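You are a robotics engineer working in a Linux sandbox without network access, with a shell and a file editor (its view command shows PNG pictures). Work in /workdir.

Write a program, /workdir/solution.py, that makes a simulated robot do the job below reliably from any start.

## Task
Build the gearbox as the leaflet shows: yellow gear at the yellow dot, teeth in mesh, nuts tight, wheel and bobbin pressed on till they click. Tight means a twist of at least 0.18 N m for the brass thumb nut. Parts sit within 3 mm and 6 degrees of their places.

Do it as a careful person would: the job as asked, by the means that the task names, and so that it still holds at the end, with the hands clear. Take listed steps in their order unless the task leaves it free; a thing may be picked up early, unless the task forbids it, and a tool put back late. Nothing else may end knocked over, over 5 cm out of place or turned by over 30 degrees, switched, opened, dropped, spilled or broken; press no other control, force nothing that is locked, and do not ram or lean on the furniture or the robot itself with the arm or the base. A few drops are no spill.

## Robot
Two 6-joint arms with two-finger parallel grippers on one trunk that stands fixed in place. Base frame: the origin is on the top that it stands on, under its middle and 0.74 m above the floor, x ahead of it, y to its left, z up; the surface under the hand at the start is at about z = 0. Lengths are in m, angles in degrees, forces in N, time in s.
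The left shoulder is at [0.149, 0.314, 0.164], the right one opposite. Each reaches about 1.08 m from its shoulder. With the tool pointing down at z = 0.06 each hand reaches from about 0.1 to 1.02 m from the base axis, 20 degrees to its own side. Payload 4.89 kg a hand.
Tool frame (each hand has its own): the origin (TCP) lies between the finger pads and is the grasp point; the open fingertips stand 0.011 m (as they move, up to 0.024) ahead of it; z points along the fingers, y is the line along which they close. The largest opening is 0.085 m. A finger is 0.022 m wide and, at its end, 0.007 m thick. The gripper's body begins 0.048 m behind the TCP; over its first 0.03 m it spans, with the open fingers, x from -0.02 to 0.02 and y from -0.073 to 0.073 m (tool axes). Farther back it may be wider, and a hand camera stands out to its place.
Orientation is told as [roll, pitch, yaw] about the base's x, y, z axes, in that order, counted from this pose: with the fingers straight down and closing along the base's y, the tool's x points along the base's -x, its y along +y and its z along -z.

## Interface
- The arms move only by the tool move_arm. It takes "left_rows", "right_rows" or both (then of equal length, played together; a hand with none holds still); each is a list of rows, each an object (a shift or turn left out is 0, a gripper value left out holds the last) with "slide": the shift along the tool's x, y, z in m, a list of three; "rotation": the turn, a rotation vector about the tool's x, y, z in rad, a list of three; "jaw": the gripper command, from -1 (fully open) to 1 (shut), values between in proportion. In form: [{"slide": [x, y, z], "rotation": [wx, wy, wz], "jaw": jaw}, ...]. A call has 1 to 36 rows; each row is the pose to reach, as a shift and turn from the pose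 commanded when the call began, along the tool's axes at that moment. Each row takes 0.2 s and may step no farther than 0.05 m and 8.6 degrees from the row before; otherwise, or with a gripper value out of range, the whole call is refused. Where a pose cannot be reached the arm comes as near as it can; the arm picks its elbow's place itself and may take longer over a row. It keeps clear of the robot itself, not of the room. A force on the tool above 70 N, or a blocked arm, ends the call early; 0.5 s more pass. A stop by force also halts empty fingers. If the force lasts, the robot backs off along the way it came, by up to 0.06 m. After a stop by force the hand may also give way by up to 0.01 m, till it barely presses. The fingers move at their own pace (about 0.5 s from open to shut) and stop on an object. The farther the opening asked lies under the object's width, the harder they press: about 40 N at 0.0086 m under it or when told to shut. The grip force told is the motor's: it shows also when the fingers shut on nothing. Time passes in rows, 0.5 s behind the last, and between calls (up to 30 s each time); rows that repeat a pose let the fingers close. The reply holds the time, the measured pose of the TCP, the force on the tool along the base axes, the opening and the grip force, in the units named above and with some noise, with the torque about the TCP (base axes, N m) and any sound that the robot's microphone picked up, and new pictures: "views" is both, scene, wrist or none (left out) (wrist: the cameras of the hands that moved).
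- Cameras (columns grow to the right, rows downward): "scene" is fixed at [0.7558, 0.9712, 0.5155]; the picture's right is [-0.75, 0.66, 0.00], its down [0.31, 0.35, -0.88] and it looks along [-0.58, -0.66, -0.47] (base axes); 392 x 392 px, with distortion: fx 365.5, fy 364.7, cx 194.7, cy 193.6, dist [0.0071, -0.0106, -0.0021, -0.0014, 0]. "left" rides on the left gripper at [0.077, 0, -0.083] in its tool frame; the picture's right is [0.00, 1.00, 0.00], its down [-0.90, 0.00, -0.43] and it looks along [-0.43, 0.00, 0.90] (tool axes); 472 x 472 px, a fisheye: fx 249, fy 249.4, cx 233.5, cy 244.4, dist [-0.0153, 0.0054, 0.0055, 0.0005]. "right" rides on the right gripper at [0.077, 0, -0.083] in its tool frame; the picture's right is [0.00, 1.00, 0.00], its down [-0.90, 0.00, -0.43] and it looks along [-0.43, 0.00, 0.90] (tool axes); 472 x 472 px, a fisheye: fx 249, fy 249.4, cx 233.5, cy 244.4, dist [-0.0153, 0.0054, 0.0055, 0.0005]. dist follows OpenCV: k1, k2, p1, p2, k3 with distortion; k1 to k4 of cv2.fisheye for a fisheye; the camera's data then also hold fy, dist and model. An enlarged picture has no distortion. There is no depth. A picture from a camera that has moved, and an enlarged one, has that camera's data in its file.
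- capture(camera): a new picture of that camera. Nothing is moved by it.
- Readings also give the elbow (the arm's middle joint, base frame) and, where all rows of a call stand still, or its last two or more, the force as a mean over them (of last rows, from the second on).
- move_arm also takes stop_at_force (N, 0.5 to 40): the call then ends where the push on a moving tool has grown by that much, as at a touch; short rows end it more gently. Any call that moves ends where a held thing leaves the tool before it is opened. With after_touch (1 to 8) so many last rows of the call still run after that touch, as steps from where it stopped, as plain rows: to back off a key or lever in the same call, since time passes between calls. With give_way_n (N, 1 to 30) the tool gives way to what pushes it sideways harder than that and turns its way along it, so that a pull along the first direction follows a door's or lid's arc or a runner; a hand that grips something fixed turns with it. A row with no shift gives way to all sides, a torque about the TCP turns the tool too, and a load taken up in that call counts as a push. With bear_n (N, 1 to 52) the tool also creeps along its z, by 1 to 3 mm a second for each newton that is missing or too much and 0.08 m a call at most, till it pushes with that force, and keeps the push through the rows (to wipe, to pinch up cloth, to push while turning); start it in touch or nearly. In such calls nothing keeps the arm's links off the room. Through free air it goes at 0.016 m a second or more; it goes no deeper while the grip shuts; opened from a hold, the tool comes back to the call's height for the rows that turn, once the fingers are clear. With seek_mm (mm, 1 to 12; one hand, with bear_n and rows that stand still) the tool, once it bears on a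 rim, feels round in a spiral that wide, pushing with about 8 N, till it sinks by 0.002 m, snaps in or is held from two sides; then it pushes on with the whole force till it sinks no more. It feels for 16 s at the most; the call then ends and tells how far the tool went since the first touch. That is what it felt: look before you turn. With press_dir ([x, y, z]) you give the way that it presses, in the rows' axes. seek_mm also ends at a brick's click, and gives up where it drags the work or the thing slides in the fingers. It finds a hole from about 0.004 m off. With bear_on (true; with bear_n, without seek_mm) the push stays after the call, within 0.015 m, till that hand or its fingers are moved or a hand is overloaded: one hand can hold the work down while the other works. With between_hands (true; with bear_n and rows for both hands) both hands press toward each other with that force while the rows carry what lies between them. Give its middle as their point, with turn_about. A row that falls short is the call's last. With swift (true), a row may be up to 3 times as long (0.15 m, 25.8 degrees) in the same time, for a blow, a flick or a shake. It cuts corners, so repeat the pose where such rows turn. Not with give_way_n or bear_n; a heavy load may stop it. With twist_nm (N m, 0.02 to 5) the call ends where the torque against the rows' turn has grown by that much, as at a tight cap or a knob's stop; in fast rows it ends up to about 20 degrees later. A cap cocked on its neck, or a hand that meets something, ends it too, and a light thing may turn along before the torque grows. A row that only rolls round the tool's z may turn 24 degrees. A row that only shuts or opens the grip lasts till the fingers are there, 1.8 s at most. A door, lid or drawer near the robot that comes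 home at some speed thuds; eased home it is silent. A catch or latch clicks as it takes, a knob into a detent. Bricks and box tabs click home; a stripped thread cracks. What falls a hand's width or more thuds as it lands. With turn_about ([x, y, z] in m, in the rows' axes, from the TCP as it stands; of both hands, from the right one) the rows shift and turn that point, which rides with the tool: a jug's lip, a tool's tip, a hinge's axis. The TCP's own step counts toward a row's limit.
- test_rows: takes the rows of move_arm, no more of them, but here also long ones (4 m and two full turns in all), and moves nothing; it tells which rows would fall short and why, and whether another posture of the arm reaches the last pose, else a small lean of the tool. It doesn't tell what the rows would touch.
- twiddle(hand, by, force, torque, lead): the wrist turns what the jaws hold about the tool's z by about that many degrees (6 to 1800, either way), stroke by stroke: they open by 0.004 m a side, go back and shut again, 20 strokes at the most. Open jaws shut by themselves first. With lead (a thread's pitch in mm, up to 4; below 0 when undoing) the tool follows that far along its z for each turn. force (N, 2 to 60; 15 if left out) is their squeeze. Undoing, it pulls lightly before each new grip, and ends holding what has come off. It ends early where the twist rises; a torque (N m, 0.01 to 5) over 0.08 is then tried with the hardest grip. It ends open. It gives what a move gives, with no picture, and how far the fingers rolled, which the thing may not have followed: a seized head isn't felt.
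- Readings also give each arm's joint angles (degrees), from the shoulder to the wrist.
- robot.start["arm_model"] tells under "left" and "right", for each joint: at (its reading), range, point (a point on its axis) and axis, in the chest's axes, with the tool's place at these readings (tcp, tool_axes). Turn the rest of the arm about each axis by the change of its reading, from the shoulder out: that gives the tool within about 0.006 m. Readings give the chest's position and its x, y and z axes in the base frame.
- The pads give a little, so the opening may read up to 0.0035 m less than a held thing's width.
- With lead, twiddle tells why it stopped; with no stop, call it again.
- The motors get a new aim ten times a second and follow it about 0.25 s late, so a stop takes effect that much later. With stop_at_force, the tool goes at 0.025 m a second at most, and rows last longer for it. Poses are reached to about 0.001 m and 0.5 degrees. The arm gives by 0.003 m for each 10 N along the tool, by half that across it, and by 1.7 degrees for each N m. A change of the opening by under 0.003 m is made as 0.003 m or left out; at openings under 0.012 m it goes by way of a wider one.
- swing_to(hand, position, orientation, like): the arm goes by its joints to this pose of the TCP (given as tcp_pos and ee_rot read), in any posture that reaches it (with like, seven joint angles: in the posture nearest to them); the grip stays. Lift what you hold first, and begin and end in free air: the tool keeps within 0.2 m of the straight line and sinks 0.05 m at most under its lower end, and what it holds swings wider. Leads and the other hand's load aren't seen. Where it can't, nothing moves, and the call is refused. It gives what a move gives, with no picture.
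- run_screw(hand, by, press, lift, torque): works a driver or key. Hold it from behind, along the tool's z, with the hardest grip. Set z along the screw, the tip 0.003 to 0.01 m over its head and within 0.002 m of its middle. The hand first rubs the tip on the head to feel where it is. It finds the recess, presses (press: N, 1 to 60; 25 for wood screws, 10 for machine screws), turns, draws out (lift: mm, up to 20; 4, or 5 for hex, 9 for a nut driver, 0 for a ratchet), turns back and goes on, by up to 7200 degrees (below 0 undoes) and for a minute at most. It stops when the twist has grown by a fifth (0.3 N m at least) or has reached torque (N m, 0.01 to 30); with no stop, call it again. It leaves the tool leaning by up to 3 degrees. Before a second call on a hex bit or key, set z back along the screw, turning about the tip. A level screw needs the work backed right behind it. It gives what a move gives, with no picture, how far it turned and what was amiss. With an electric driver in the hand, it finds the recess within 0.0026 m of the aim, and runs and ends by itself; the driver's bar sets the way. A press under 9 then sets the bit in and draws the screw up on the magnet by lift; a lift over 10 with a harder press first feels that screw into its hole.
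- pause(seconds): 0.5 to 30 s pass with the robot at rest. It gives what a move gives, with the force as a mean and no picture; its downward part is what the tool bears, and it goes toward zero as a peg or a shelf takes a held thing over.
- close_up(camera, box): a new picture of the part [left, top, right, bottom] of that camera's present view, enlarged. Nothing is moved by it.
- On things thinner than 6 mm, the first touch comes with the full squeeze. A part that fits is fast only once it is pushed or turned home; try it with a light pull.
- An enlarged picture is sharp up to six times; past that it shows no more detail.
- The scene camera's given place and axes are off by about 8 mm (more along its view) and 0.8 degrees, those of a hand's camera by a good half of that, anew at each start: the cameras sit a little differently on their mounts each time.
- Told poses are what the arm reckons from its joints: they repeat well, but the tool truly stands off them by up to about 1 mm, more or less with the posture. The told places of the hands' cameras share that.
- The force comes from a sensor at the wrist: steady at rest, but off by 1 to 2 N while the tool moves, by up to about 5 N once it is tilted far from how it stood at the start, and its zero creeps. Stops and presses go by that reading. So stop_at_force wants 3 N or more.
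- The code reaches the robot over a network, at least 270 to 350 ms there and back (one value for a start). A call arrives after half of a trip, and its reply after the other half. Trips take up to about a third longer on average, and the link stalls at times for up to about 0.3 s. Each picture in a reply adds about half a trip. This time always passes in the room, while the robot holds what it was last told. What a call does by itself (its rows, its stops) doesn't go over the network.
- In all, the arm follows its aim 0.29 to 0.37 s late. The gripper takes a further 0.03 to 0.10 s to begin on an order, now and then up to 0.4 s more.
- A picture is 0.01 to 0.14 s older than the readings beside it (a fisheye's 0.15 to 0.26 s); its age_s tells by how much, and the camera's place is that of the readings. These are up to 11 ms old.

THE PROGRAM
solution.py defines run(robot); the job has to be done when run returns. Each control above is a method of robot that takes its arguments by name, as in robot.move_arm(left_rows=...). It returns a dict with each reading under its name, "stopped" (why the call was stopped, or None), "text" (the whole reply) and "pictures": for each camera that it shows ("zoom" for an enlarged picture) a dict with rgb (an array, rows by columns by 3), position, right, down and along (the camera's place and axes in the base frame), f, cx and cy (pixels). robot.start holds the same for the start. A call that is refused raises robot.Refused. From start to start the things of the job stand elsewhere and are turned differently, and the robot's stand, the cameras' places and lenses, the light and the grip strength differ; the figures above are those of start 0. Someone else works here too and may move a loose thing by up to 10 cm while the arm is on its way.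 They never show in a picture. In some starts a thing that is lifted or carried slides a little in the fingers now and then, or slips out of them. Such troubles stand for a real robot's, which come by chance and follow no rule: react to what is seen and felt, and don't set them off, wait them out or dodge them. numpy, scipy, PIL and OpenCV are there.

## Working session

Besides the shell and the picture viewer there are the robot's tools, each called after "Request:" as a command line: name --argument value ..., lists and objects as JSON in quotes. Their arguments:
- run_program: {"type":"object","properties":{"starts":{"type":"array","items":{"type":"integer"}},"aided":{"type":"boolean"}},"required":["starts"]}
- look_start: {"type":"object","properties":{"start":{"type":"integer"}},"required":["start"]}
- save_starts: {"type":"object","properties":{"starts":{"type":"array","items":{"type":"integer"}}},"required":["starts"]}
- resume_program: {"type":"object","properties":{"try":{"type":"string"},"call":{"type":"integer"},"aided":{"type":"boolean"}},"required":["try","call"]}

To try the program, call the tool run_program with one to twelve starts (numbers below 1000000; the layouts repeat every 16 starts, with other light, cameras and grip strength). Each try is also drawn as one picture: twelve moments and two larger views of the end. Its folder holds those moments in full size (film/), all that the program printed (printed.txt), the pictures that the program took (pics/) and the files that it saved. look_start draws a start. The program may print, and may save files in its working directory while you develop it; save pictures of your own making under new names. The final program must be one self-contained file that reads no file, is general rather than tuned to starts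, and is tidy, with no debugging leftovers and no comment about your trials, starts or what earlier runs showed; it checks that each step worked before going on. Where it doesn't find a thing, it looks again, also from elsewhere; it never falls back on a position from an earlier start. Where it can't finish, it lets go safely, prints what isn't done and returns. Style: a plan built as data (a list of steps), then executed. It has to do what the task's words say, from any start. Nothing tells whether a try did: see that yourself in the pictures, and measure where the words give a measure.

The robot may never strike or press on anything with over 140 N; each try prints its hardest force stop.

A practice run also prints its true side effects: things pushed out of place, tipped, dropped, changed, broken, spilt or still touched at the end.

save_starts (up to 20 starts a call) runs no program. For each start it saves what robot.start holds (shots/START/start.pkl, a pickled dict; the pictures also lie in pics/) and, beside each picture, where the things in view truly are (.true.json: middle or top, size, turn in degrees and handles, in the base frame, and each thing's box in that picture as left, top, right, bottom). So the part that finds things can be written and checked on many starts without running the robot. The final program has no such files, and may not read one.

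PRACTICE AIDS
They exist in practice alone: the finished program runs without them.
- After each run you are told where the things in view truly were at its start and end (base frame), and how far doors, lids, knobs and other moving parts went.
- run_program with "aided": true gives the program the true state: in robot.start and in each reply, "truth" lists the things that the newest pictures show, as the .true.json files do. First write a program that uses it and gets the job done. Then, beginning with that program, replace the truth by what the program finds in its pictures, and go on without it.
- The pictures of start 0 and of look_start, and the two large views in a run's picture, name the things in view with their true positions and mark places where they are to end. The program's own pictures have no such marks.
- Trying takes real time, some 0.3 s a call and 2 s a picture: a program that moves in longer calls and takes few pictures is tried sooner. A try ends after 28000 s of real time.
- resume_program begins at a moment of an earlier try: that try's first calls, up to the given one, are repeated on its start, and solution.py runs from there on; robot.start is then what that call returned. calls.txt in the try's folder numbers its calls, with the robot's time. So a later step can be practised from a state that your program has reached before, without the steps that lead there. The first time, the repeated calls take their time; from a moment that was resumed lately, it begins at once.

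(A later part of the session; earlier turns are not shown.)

```bash
cd /workdir && ls && cat build.sh && wc -l src/* && cat src/a_geometry.py src/b_kit.py
```

```text
__pycache__
brief.sh
build.sh
dev
lay.py
montage.py
pics
runs
shots
show.sh
solution.py
src
start0
#!/bin/bash
# build.sh -> the final program;  build.sh x1 [run call] -> with dev/debug.py and dev/x1.py (and the state of a snapshot)
cd /workdir
if [ -z "$1" ]; then cat src/*.py > solution.py; else cat src/*.py dev/debug.py dev/$1.py > solution.py; fi
if [ -n "$2" ]; then python3 - <<P >> solution.py
import pickle,glob,json
n,_,st='$2'.partition('_');f=glob.glob('runs/%03d_start%s'%(int(n),st or '*'))[0];s=pickle.load(open(f+'/snaps.pkl','rb'))[$3]
print('STATE =',s)
P
fi
python3 -m py_compile solution.py && wc -l solution.py
  254 src/a_geometry.py
  141 src/b_kit.py
  274 src/c_vision.py
  347 src/d_arm.py
  144 src/e_find.py
   55 src/f_grip.py
  514 src/g_job.py
 1729 total
"""Builds the gearbox kit as its leaflet shows.

The job is the list PLAN; class Job carries it out with the arm that stands nearest to the kit.
Parts are found in the hand camera's pictures by their colours and measured by fitting their
outlines. Lengths are in mm, angles in degrees, forces in N; poses are 4 x 4 matrices.
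"""
import contextlib
import itertools
from collections import namedtuple

import cv2
import numpy as np
from scipy.spatial import ConvexHull
from scipy.spatial.transform import Rotation


class Trouble(Exception):
    """Something did not go as planned; the message says what."""


# ------------------------------------------------------------------------------------ geometry

UP = np.array([0.0, 0.0, 1.0])
FINGERS_DOWN = np.diag([-1.0, 1.0, -1.0])


def turn(axes, degrees):
    return Rotation.from_euler(axes, degrees, degrees=True).as_matrix()


def pose(position=(0, 0, 0), rotation=np.eye(3)):
    position, rotation = np.asarray(position, float), np.asarray(rotation)
    frame = np.zeros(np.broadcast_shapes(position.shape[:-1], rotation.shape[:-2]) + (4, 4))
    frame[..., :3, :3], frame[..., :3, 3], frame[..., 3, 3] = rotation, position, 1
    return frame


def nudge(six):
    """The pose made of a shift and a rotation vector."""
    return pose(six[:3], Rotation.from_rotvec(six[3:], degrees=True).as_matrix())


def part_way(start, end, share):
    """The pose that lies this share of the straight way from one pose to another."""
    step = inverse(start) @ end
    return start @ nudge(share * np.r_[step[:3, 3], Rotation.from_matrix(step[:3, :3]).as_rotvec(degrees=True)])


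def inverse(frame):
    return np.linalg.inv(frame)


def carry(frame, points):
    """Points given in a frame, as the frame's parent sees them."""
    return np.asarray(points, float) @ frame[:3, :3].T + frame[:3, 3]


def carry_each(frames, points):
    return np.einsum('nij,kj->nki', frames[:, :3, :3], points) + frames[:, None, :3, 3]


def lowest(frames, points, radii=0):
    """The height of the lowest of these points, or balls, given in each of the frames."""
    return (frames[..., 2, :3] @ points.T - radii).min(-1) + frames[..., 2, 3]


def spun(degrees, axis='z'):
    """Poses turned about one axis by each of these angles."""
    return pose(rotation=turn(axis, np.reshape(degrees, (-1, 1))).reshape(np.shape(degrees) + (3, 3)))


def combined(*choices):
    """Every product of one pose from each of the arrays."""
    frames = np.eye(4)[None]
    for choice in choices:
        frames = (frames[:, None] @ choice.reshape(1, -1, 4, 4)).reshape(-1, 4, 4)
    return frames


def raised(frame, height):
    return pose(np.multiply.outer(height, UP)) @ frame


def backed(tool, distance):
    return tool @ pose(-distance * UP)


def facings(yaws, pitches=0):
    """The tool with its fingers down, at each yaw and pitch; a pitch over 0 lifts the camera's side."""
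    return combined(spun(yaws), pose(rotation=FINGERS_DOWN), spun(pitches, 'y'))


def lean_of(axis):
    """The shortest turn that takes the upright to this direction."""
    return Rotation.from_rotvec(unit(np.cross(UP, axis) + [1e-9, 0, 0]) * between(UP, axis), degrees=True)


def dot(a, b):
    return (a * b).sum(-1)


def length(vector):
    return np.linalg.norm(vector, axis=-1)


def unit(vector):
    return vector / np.maximum(length(vector), 1e-9)[..., None]


def wrap(degrees):
    return (degrees + 180) % 360 - 180


def heading(vector):
    return np.degrees(np.arctan2(vector[..., 1], vector[..., 0]))


def compass(degrees):
    angle = np.radians(degrees)
    return np.stack([np.cos(angle), np.sin(angle), 0 * angle], -1)


def between(a, b):
    return np.degrees(np.arccos(np.clip(dot(unit(a), unit(b)), -1, 1)))


def tilt_of(frame):
    return between(frame[..., :3, 2], UP)


def apart(a, b):
    """How far two poses lie apart: (distance, angle)."""
    cosine = (dot(a[..., :3, :3], b[..., :3, :3]).sum(-1) - 1) / 2
    return length(a[..., :3, 3] - b[..., :3, 3]), np.degrees(np.arccos(np.clip(cosine, -1, 1)))


def off_line(points, start, end):
    """How far points lie from the stretch between start and end."""
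    share = np.clip(dot(points - start, end - start) / dot(end - start, end - start), 0, 1)
    return length(points - start - share[..., None] * (end - start))


def grid(xs, ys, z=0.0):
    x, y = np.meshgrid(xs, ys)
    return np.stack([x, y, np.full(x.shape, float(z))], -1)


# -------------------------------------------------------------------------------------- shapes

def circle(radius):
    count = int(np.clip(4 * radius, 16, 48))
    return radius * compass(np.arange(count) * 360 / count)[:, :2]


def oblong(half_x, half_y):
    return np.array([[half_x, half_y], [-half_x, half_y], [-half_x, -half_y], [half_x, -half_y]], float)


def toothed(count, first, flank):
    """A gear's outline with a tooth at the angle `first`; flank lists a tooth's (radius, half width)."""
    tooth = np.array([(r, -w) for r, w in flank] + list(flank[::-1]))
    return np.vstack([tooth @ turn('z', first + 360 * k / count)[:2, :2].T for k in range(count)])


def rim(corners, z, at=(0, 0)):
    """Points along a level polygon, and its direction at each of them."""
    points, ways = [], []
    for a, b in zip(corners, np.roll(corners, -1, 0)):
        count = int(np.ceil(length(b - a) / 3))
        points += [[*(at + a + (b - a) * (k + 0.5) / count), z] for k in range(count)]
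        ways += [[*unit(b - a), 0]] * count
    return np.array(points), np.array(ways)


class Prism:
    """An upright prism whose outline runs anticlockwise round the point `at`."""

    def __init__(self, corners, low, high, at=(0, 0)):
        self.corners = corners[np.argsort(heading(corners))]
        self.low, self.high, self.at = low, high, np.array(at, float)
        self.radius = length(corners).max()
        self.angles = heading(self.corners)
        self.normals = unit(np.roll(self.corners, -1, 0) - self.corners)[:, ::-1] * [1, -1]
        self.offsets = dot(self.normals, self.corners)
        self.box = np.array([[*(self.at + corners.min(0)), low], [*(self.at + corners.max(0)), high]])
        self.vertices = np.vstack([np.c_[self.corners + self.at, np.full(len(corners), z)] for z in (low, high)])

    def distance(self, points):
        """How far points lie outside the prism; teeth count as a full round."""
        beyond = np.abs(points - self.box.mean(0)) - (self.box[1] - self.box[0]) / 2
        if len(self.corners) > 4:
            beyond = np.stack([length(points[..., :2] - self.at) - self.radius, beyond[..., 2]], -1)
        return length(np.maximum(beyond, 0)) + np.minimum(beyond.max(-1), 0)

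    def flanks(self, eye):
        """Points on the upright lines where the side turns away from the eye."""
        seen = self.normals @ (eye[:2] - self.at) > self.offsets
        corners = self.corners[seen != np.roll(seen, 1)] + self.at
        count = int((self.high - self.low) / 2.5)
        heights = self.low + (np.arange(count) + 0.5) * (self.high - self.low) / max(count, 1)
        return np.c_[np.repeat(corners, count, 0), np.tile(heights, len(corners))]

    def hides(self, points, eye):
        """Which points the prism hides from the eye."""
        way = unit(eye - points) + 1e-9
        crossings = (self.box[:, None] + [[[0.1]], [[-0.1]]] - points) / way
        enter = np.maximum(crossings.min(0).max(1), 1.2)
        leave = np.minimum(crossings.max(0).min(1), length(eye - points))
        hidden = enter < leave
        steps = enter[hidden, None] + (leave - enter)[hidden, None] * np.linspace(0.02, 0.98, 9)
        probes = points[hidden, None, :2] + steps[..., None] * way[hidden, None, :2] - self.at
        side = np.searchsorted(self.angles, heading(probes)) - 1
        hidden[hidden] = (dot(probes, self.normals[side]) < self.offsets[side] - 0.1).any(1)
        return hidden


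class Shape:
    """A body made of prisms, with round marks (x, y, z, radius) such as the mouths of holes."""

    def __init__(self, prisms, marks=()):
        self.prisms = prisms
        rims = [rim(p.corners, z, p.at) for p in prisms for z in (p.low, p.high)]
        rims += [rim(circle(radius), z, np.array([x, y])) for x, y, z, radius in marks]
        self.points, self.ways = (np.vstack(column) for column in zip(*rims))
        corners = np.vstack([p.vertices for p in prisms])
        self.vertices = corners[ConvexHull(corners).vertices]

    def distance(self, points):
        return np.min([prism.distance(points) for prism in self.prisms], 0)

    def hides(self, points, eye):
        return np.any([prism.hides(points, eye) for prism in self.prisms], 0)

    def edges(self, eye, most):
        """The edges that the eye sees: so many points on them at most, and their directions there."""
        flanks = np.vstack([prism.flanks(eye) for prism in self.prisms])
        points = np.vstack([self.points, flanks])
        ways = np.vstack([self.ways, np.tile(UP, (len(flanks), 1))])
        chosen = np.arange(len(points)) * 0.618034 % 1 < most / len(points)
        points, ways = points[chosen], ways[chosen]
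        seen = ~self.hides(points, eye) & (length(np.cross(ways, unit(eye - points))) > 0.25)
        return points[seen], ways[seen]


def drum(radius, low, high, at=(0, 0)):
    return Prism(circle(radius), low, high, at)


def block(half_x, half_y, low, high, at=(0, 0)):
    return Prism(oblong(half_x, half_y), low, high, at)


# A shape at a pose.
Thing = namedtuple('Thing', 'shape pose')

# ------------------------------------------------------------------------------------- the kit

BOARD_HALF = (310, 110)
BOARD_TOP = 14
PLATE_TOP = 30
BASE_ON_BOARD = (0, -35)
RACK_ON_BOARD = (-230, 70)
RACK_HOLES = [(x, 70, 0) for x in (-275, -230, -185)]
BAR_ON_BOARD = (0, 70)
PEGS = [(-245, -75), (-175, -5), (165, -15), (185, 55), (260, -15)]
BAR_RESTS = [(-80, 70), (80, 70)]
BRACKETS = [(x, y) for x in (-111, 111) for y in (-70, 0)]
BOARD = Shape([block(*BOARD_HALF, -20, BOARD_TOP)] + [drum(5.5, 0, 20, at) for at in PEGS]
              + [block(4, 16, 0, 26, at) for at in BAR_RESTS] + [block(12, 12, 0, 22, at) for at in BRACKETS])
RACK = Shape([block(60, 14, 0, 30, RACK_ON_BOARD)])
LEVELS = (0, BOARD_TOP, 18, 26, PLATE_TOP)  # table, board, floor of the rack, rest of the bar, plate
LEAFLET = Shape([block(350, 70, -80, 310, (0, 70))])  # the room in which it may stand, leaning back
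LEAFLET_ON_BOARD = pose((0, 120, 0), turn('x', -29))

# The gearbox's frame: the origin lies in the middle of the plate's top, the yellow dot toward -x.
INPUT, MIDDLE, OUTPUT = -52.5, -7.5, 37.5
STUDS = (-100, 100)
DOT = (-78, -25.9, 0)
BASE = Shape([block(114, 38, -16, 0)] + [drum(9, 0, 38.5, (x, 0)) for x in STUDS]
             + [drum(3, 38.5, 59.5, (x, 0)) for x in STUDS],
             [(x, 0, -0.5, 5.15) for x in (INPUT, MIDDLE, OUTPUT)] + [(*DOT, 5.05)])

BIG_WHEEL = toothed(20, 9, [(26.2, 2.3), (29.5, 2.1), (32.3, 1.0)])
PINION = toothed(10, 0, [(11.3, 2.0), (14.5, 2.3), (17.4, 0.8)])


class Part(Shape):
    """A kind of part. Its frame has the origin in the middle of its foot and z along its axis.

    band    where the fingers may take it: width, lowest and highest point
    tips    the height of the fingertips in the straight grip from above
    rights  the lean from which it sinks back onto its foot by itself
    slant   the largest angle between its axis and the fingers with which it is fitted
    period  the least turn about the axis that leaves it as it was; 0 if it is round
    even    whether either end may be its foot
    rests   the other leans at which it can be put down
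    """

    def __init__(self, name, colour, height, prisms, marks, band, tips, rights,
                 slant=30, period=0, even=False, rests=()):
        super().__init__(prisms, marks)
        self.name, self.colour, self.height, self.band, self.tips = name, colour, height, band, tips
        self.rights, self.slant, self.period, self.even, self.rests = rights, slant, period, even, rests
        self.width = band[0]
        self.middle = height / 2 * UP
        self.extent = length(self.vertices - self.middle).max()


def bore(*heights, radius=5.2):
    return [(0, 0, z, radius) for z in heights]


AXLE = Part('steel axle', 'steel', 60, [drum(5, 1, 59)], bore(0, 60, radius=4.1),
            band=(10, 34, 60), tips=38, rights=0, slant=62, even=True, rests=(90,))
SPACER = Part('white spacer', 'white', 12, [drum(9, 0.3, 11.7)], bore(0.7, 11.3),
              band=(18, 0, 12), tips=2.5, rights=25, even=True)
BLUE = Part('blue double gear', 'blue', 26,
            [Prism(BIG_WHEEL, 0.7, 9.7), Prism(PINION, 9.7, 23), drum(8.2, 23, 25.7)], bore(0.8, 25.4),
            band=(34, 11, 24), tips=12.5, rights=15, period=36)
RED = Part('large red gear', 'red', 47, [Prism(BIG_WHEEL, 0.5, 9.5), drum(9, 9.5, 46.2)], bore(0.8, 46.2),
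           band=(18, 23, 47), tips=25, rights=15, period=18)
YELLOW = Part('small yellow gear', 'yellow', 59, [Prism(PINION, 0.5, 9.5), drum(9, 9.5, 58.3)], bore(0.8, 58.2),
              band=(18, 33, 59), tips=35, rights=5, period=36)
BAR = Part('teal bridge bar', 'teal', 8, [block(114, 16, 0, 8)],
           [(x, 0, 7, radius) for x, radius in
            ((STUDS[0], 3.5), (INPUT, 9.3), (MIDDLE, 5.3), (OUTPUT, 9.3), (STUDS[1], 3.5))],
           band=(32, 0, 8), tips=-3, rights=3, period=360)
NUT = Part('brass thumb nut', 'yellow', 16, [drum(7.5, 0.5, 5), drum(13.1, 5.5, 15.3)],
           bore(0, 16, radius=4.2) + bore(5, 16, radius=12.2),
           band=(26, 5, 16), tips=4, rights=10, slant=3, rests=(44, 90))
WHEEL = Part('black hand wheel', 'black', 18, [drum(17.1, 0.3, 17.2)], bore(0.8, radius=9.2),
             band=(34, 0, 18), tips=3, rights=20, rests=(90,))
BOBBIN = Part('green bobbin', 'green', 30, [drum(19, 0.3, 2.6), drum(13, 2.6, 27.4), drum(19, 27.4, 29.6)],
              bore(0.8, radius=9.2), band=(38, 0, 30), tips=1.5, rights=15, rests=(90,))

# One step fits one part at x in the gearbox's frame. Its foot first meets the gearbox at the height
# `mouth` and slides down to `rest`; the method of Job named in `finish` takes it on to `seat`.
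Step = namedtuple('Step', 'label part x mouth rest seat finish')

PLAN = [
    Step('axle at the yellow dot', AXLE, INPUT, 0, -12, -12, None),
    Step('middle axle', AXLE, MIDDLE, 0, -12, -12, None),
    Step('far axle', AXLE, OUTPUT, 0, -12, -12, None),
    Step('spacer on the far axle', SPACER, OUTPUT, 48, 0, 0, None),
    Step('blue gear on the middle axle', BLUE, MIDDLE, 48, 0, 0, None),
    Step('red gear in mesh on the far axle', RED, OUTPUT, 48, 12, 12, None),
    Step('yellow gear in mesh at the yellow dot', YELLOW, INPUT, 48, 0, 0, None),
    Step('spacer on the blue gear', SPACER, MIDDLE, 48, 26, 26, None),
    Step('bridge bar on the posts', BAR, 0, 60, 38.7, 38.7, None),
    Step('nut tight at the yellow dot', NUT, STUDS[0], 60, 52.7, 47, 'tighten'),
    Step('far nut tight', NUT, STUDS[1], 60, 52.7, 47, 'tighten'),
    Step('bobbin clicked onto the red gear', BOBBIN, OUTPUT, 59, 50.2, 49, 'press_home'),
    Step('hand wheel clicked onto the yellow gear', WHEEL, INPUT, 59, 50.2, 49, 'press_home'),
]
PARTS = list(dict.fromkeys(step.part for step in PLAN))
TIGHT = 0.18  # N m


def middle_of(thing):
    return carry(thing.pose, thing.shape.middle)


# ------------------------------------------------------------------------------------ the hand

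PAD_HALF_WIDTH = 11
PAD_LENGTH = 36
PITCHES = np.arange(-60, 71, 5)


def tip_reach(gap):
    """How far the fingertips stand ahead of the TCP at an opening."""
    return np.interp(gap, [0, 17, 30, 42.5, 55, 68.4, 85], [24, 24.2, 23.6, 22.1, 20, 16.7, 10.8])


def hand_shape(gap):
    """What the hand's camera sees of the hand, in the tool's frame."""
    tip = tip_reach(gap)
    prisms = [block(21, 40, -80, -46)]
    for side in (-1, 1):
        prisms.append(block(12, 7.5, tip - 40, tip + 1.5, (0, side * (gap / 2 + 7.5))))
        prisms.append(block(20, 30, -80, tip - 38, (0, side * (gap / 2 + 31))))
    return Shape(prisms)


def hand_balls(gap):
    """The hand as balls (x, y, z, radius) in the tool's frame, with a margin on all but the fingers."""
    tip, half = tip_reach(gap), gap / 2
    balls = [(0, 0, -115, 43), (0, 0, -150, 43), (0, 0, -195, 46), (80, 0, -93, 28), (55, 0, -108, 14)]
    for side in (-1, 1):
        for back, thick in ((0, 7), (7, 13.5), (19, 13.5), (31, 13.5)):
            balls += [(x * PAD_HALF_WIDTH, side * (half + y), tip - back, 0) for x in (-1, 0, 1) for y in (0, thick)]
        balls += [(x, side * (half + y), tip - 48, 14) for x in (-5, 5) for y in (4, 19)]
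        balls += [(0, side * (half / 2 + 39), tip / 2 - 60, 18), (0, side * 60, -72, 18),
                  (0, side * 15, -68, 24), (-57, side * 15, -78, 5), (-57, side * 15, -122, 5)]
    return np.array(balls, float)
```

```bash
cd /workdir && cat src/c_vision.py
```

```text
# -------------------------------------------------------------------------------------- vision

class Camera:
    """What is known of a hand's camera: its pose in the tool's frame, and its colour cast."""

    def __init__(self, picture, tool):
        axes = Rotation.from_matrix(np.column_stack([picture['right'], picture['down'], picture['along']]))
        self.mount = inverse(tool) @ pose(1000 * np.asarray(picture['position']), axes.as_matrix())
        self.gains = np.ones(3, np.float32)


class View:
    """A picture of a hand's camera, taken with the tool at `tool` and opened to `gap`."""

    def __init__(self, picture, camera, tool, gap):
        self.camera, self.tool, self.gap = camera, tool, gap
        self.rgb = picture['rgb'].astype(np.float32)
        self.focal = np.array([picture['f'], picture.get('fy', picture['f'])])
        self.centre = np.array([picture['cx'], picture['cy']])
        self.fisheye = picture['dist'] if picture.get('model') == 'fisheye' else None
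        self.hand = hand_shape(gap)
        self.slope_maps = {}

    @property
    def frame(self):
        return self.tool @ self.camera.mount

    @property
    def eye(self):
        return self.frame[:3, 3]

    def project(self, points, frame=None):
        local = carry(inverse(self.frame if frame is None else frame), points)
        if self.fisheye is None:
            return self.centre + self.focal * local[..., :2] / np.maximum(local[..., 2:], 1)
        angle = np.arctan2(length(local[..., :2]), local[..., 2])
        bent = angle * (1 + sum(k * angle ** (2 * i + 2) for i, k in enumerate(self.fisheye)))
        return self.centre + self.focal * unit(local[..., :2]) * bent[..., None]

    def scale(self, point):
        """Pixels to the mm at a point."""
        return self.focal[0] / (length(point - self.eye) if self.fisheye is not None
                                else max(dot(point - self.eye, self.frame[:3, 2]), 1))

    def sees(self, points, others=()):
        """Which points lie in the picture, hidden neither by the hand nor by the other things."""
        pixels = self.project(points)
        seen = ((pixels > 3) & (pixels < np.array(self.rgb.shape[1::-1]) - 4)).all(1)
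        seen &= between(points - self.eye, self.frame[:3, 2]) < 56
        for shape, frame in [Thing(self.hand, self.tool), *others]:
            seen[seen] = ~shape.hides(carry(inverse(frame), points[seen]), carry(inverse(frame), self.eye))
        return seen

    def colours(self, points):
        """The colours at a 2-d array of points, freed from the camera's cast."""
        return sample(self.rgb, self.project(points)) * self.camera.gains

    def slopes(self, blur):
        """The colour steps toward the right and downward, at a blur in pixels."""
        blur = max(1.0, round(2 * blur) / 2)
        if blur not in self.slope_maps:
            smooth = cv2.GaussianBlur(self.rgb, (0, 0), blur) * float(2.5 * np.hypot(blur, 1) / 8)
            self.slope_maps[blur] = [cv2.Sobel(smooth, cv2.CV_32F, *order) for order in ((1, 0), (0, 1))]
        return self.slope_maps[blur]

    def edges(self, shape, frame, others=(), most=2000):
        """A shape's edges in this picture: its points, their pixels and the normals there."""
        points, ways = shape.edges(carry(inverse(frame), self.eye), most)
        seen = self.sees(carry(frame, points), others)
        points, ways = points[seen], ways[seen]
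        pixels = self.project(carry(frame, points))
        return points, pixels, unit(self.project(carry(frame, points + 0.2 * ways)) - pixels)[:, ::-1] * [1, -1]


def sample(image, pixels):
    pixels = pixels.astype(np.float32)
    return cv2.remap(image, pixels[..., 0], pixels[..., 1], cv2.INTER_LINEAR, borderMode=cv2.BORDER_REPLICATE)


def firmness(step):
    """How surely a colour step of this size is an edge, from 0 to 1."""
    return step ** 2 / (step ** 2 + 14.0 ** 2)


Match = namedtuple('Match', 'view points pixels normals weights scale')


def match_edges(view, shape, frame, reach, others=()):
    """For each point on the shape's edges, the best edge in the picture within `reach` mm across it."""
    points, pixels, normals = view.edges(shape, frame, others)
    scale = view.scale(frame[:3, 3])
    if not len(points):
        return Match(view, points, pixels, normals, np.zeros(0), scale)
    offsets = np.linspace(-1, 1, 25) * max(reach * scale, 2)
    probes = pixels[:, None] + offsets[None, :, None] * normals[:, None]
    right, down = (sample(slope, probes) for slope in view.slopes(reach * scale / 6))
    across = length(right * normals[:, None, :1] + down * normals[:, None, 1:])
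    along = length(right * normals[:, None, 1:] - down * normals[:, None, :1])
    peaks = (across[:, 1:-1] > across[:, :-2]) & (across[:, 1:-1] >= across[:, 2:])
    merit = peaks * np.maximum(across - along, 0)[:, 1:-1]
    best = (np.sqrt(merit) * (1 - 0.6 * (offsets[1:-1] / offsets[-1]) ** 2)).argmax(1)
    rows = np.arange(len(points))
    before, peak, after = (across[rows, best + k] for k in range(3))
    fine = np.clip(0.5 * (before - after) / np.minimum(before - 2 * peak + after, -1e-6), -1, 1)
    shift = offsets[best + 1] + fine * (offsets[1] - offsets[0])
    return Match(view, points, pixels + shift[:, None] * normals, normals, firmness(merit[rows, best]), scale)


def misfits(match, frame, mount=None):
    """How far, in mm, the shape at this pose lies beside the matched edges."""
    camera = match.view.frame if mount is None else match.view.tool @ mount
    return dot(match.view.project(carry(frame, match.points), camera) - match.pixels, match.normals) / match.scale


def settle(errors, values, weights, spread):
    """Robust least squares: the values that make errors(values) small, each held near 0 to about 1."""
    weights = weights * min(1.0, 60 / max(weights.sum(), 1)) / 0.25 ** 2
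    for _ in range(4):
        now = errors(values)
        slopes = np.column_stack([errors(values + 1e-3 * row) - now for row in np.eye(len(values))]) / 1e-3
        weighted = slopes.T * weights / (1 + (now / spread) ** 2)
        values = values - np.linalg.solve(weighted @ slopes + np.eye(len(values)), weighted @ now + values)
    return values


Fit = namedtuple('Fit', 'pose support')


def fit_pose(views, shape, guess, slack, others=(), about=None, reaches=(2.0, 1.4, 1.0, 0.7)):
    """Fits a shape's edges to the pictures. `slack` tells how far it may shift along and turn about
    the axes of the frame `about`, or else its own. Support is the share of its edges that are found."""
    about = guess if about is None else about
    relative = inverse(about) @ guess
    slack = np.array(slack, float)
    free = np.flatnonzero(slack)

    def placed(values):
        six = np.zeros(6)
        six[free] = values * slack[free]
        return about @ nudge(six) @ relative

    def errors(values):
        frame = placed(values)
        return np.concatenate([misfits(match, frame) for match in matches])

    found = np.zeros(len(free))
    for reach in reaches:
        matches = [match_edges(view, shape, placed(found), reach, others) for view in views]
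        weights = np.concatenate([match.weights for match in matches])
        if len(weights) < 12:
            return Fit(guess, 0.0)
        found = settle(errors, found, weights, reach / 3)
    return Fit(placed(found), float(np.mean(weights * np.exp(-(errors(found) / 0.5) ** 2))))


def search_poses(views, shape, guesses, shifts, grain, others=()):
    """Tries each guessed pose at each shift, `grain` mm apart, and gives the fits, the best first."""
    middle = guesses[0][:3, 3]
    ways = compass(np.arange(12) * 15.0)[:, :2].astype(np.float32)
    scores = np.zeros((len(guesses), len(shifts)))
    for view in views:
        scale = view.scale(middle)
        right, down = view.slopes(grain * scale / 4)
        steps = np.array([length(right * x + down * y) for x, y in ways])
        size = 2 * int(grain * scale / 3) + 1
        maps = np.array([cv2.dilate(layer, np.ones((size, size), np.uint8))
                         for layer in firmness(np.maximum(steps - 1.5 * np.roll(steps, 6, 0), 0) / 2)])
        maps[:, [0, -1]] = maps[:, :, [0, -1]] = 0
        moves = view.project(middle + shifts) - view.project(middle)
        in_the_way = [other for other in others if not view.sees(carry(guesses[0], shape.points), [other]).all()]
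        for row, guess in zip(scores, guesses):
            _, pixels, normals = view.edges(shape, guess, in_the_way, 240)
            u, v = np.clip(np.rint(pixels + moves[:, None]).astype(int), 0, len(maps[0]) - 1).T
            row += maps[np.rint(heading(normals) / 15).astype(int)[:, None] % 12, v, u].sum(0) / (len(u) + 10)
    fits = [Fit(pose(shifts[row.argmax()]) @ guess, row.max() / len(views)) for row, guess in zip(scores, guesses)]
    return sorted(fits, key=lambda fit: -fit.support)


def level_shifts(extent, step):
    line = np.arange(-extent, extent + step / 2, step)
    shifts = grid(line, line).reshape(-1, 3)
    return shifts[length(shifts) <= extent + step / 2]


def ramp(value, low, high):
    return np.clip((value - low) / (high - low), 0, 1)


def likeness(rgb, colour, or_glare=False):
    """How much each pixel looks like a part of this colour, from 0 to 1. Brass in glare is as pale as the wood."""
    r, g, b = np.moveaxis(rgb + 6, -1, 0)
    if colour == 'red':
        return ramp(r / np.maximum(g, b), 1.6, 2.0)
    if colour == 'blue':
        return ramp(b / r, 1.5, 1.9) * ramp(b / g, 1.2, 1.4)
    if colour == 'green':
        return ramp(g / np.maximum(r, b), 1.2, 1.35)
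    if colour == 'teal':
        return ramp(np.minimum(g, b) / r, 1.3, 1.7) * ramp(g / b, 0.8, 0.9) * ramp(b / g, 0.75, 0.85)
    if colour == 'yellow':
        pale = or_glare * ramp(g, 220, 240) * ramp(g / b, 1.1, 1.25)
        return np.maximum(ramp(g / b, 1.7, 2.2), pale) * ramp(g / r, 0.45, 0.55) * ramp(r / g, 0.9, 1.0)
    greyness = np.minimum(np.minimum(r, g), b) / np.maximum(np.maximum(r, g), b)
    return ramp(greyness, 0.78, 0.88) if colour == 'white' else ramp(greyness, 0.72, 0.84)


def humps(image, span):
    """How far each pixel rises above all straight lines through it that are `span` pixels long."""
    levels = []
    for way in compass(np.arange(0, 180, 15))[:, :2]:
        line = np.zeros((span + 1, span + 1), np.uint8)
        x, y = np.rint(span / 2 * (1 + np.outer(np.linspace(-1, 1, 2 * span), way))).astype(int).T
        line[y, x] = 1
        levels.append(cv2.morphologyEx(image, cv2.MORPH_OPEN, line))
    return image - np.max(levels, 0)


def find_board(views):
    """The kit board's pose, and how well its pattern of wood, grey and teal fits there."""
    cell = 5.0
    points = grid(np.arange(-150, 950, cell), np.arange(-950, 950, cell), 20)
    total, count = np.zeros((2,) + points.shape[:2], np.float32)
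    for view in views:
        seen = view.sees(points.reshape(-1, 3)).reshape(count.shape)
        weight = seen / length(points - view.eye) ** 6
        r, _, b = np.moveaxis(view.colours(points) + 6, -1, 0)
        total += weight * np.clip((r - b) / (r + b), -0.2, 0.28) * 1e16
        count += weight * 1e16
    seen = (count > 0).astype(np.float32)
    warmth = total / np.maximum(count, 1e-9)
    line = np.arange(-76, 77) * cell
    best = Fit(np.eye(4), 0.0)
    for yaw in np.arange(0, 360, 2.5):
        local = (grid(line, line) @ turn('z', yaw))[..., :2]

        def patch(centre, half):
            return (np.abs(local - centre) < half).all(-1).astype(np.float32)

        def summed(image, kernel):
            return cv2.filter2D(image, -1, kernel, borderType=cv2.BORDER_CONSTANT)

        window = patch((0, 0), np.add(BOARD_HALF, 35))
        pattern = (patch((0, 0), BOARD_HALF) - patch(BASE_ON_BOARD, (114, 38))
                   - patch(RACK_ON_BOARD, (60, 14)) - 1.5 * patch(BAR_ON_BOARD, (114, 16)))
        n = summed(seen, window) + 1
        sum_p, sum_w = summed(seen, pattern), summed(warmth, window)
        spread = (summed(seen, pattern ** 2) - sum_p ** 2 / n) * (summed(warmth ** 2, window) - sum_w ** 2 / n)
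        score = (summed(warmth, pattern) - sum_p * sum_w / n) / np.sqrt(np.maximum(spread, 1) * window.sum() / n)
        at = np.unravel_index(score.argmax(), score.shape)
        if score[at] > best.support:
            best = Fit(pose(points[at] * [1, 1, 0], turn('z', yaw)), float(score[at]))
    return best


def calibrate(views, poses, others):
    """Corrects the camera's mount so that the poses at which the views show the base become one."""
    camera, told = views[0].camera, views[0].camera.mount
    slack = np.array([5, 5, 9, 0.6, 0.6, 0.6, 30, 30, 0.5, 0, 0, 5])
    guess = pose([*poses[0][:2, 3], PLATE_TOP], turn('z', heading(poses[0][:3, 0])))

    def errors(values):
        mount, base = told @ nudge((values * slack)[:6]), guess @ nudge((values * slack)[6:])
        return np.concatenate([misfits(match, base, mount) for match in matches])

    found = np.zeros(12)
    for reach, spread in ((1.0, 10), (1.0, 1), (1.0, 0.4), (0.7, 0.3)):
        matches = [match_edges(view, BASE, frame, reach, others) for view, frame in zip(views, poses)]
        weights = np.concatenate([match.weights for match in matches])
        found = settle(errors, found, weights, spread)
        camera.mount = told @ nudge((found * slack)[:6])
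        poses = [guess @ nudge((found * slack)[6:])] * len(views)
    return Fit(poses[0], float(np.mean(weights * np.exp(-(errors(found) / 0.5) ** 2))))
```

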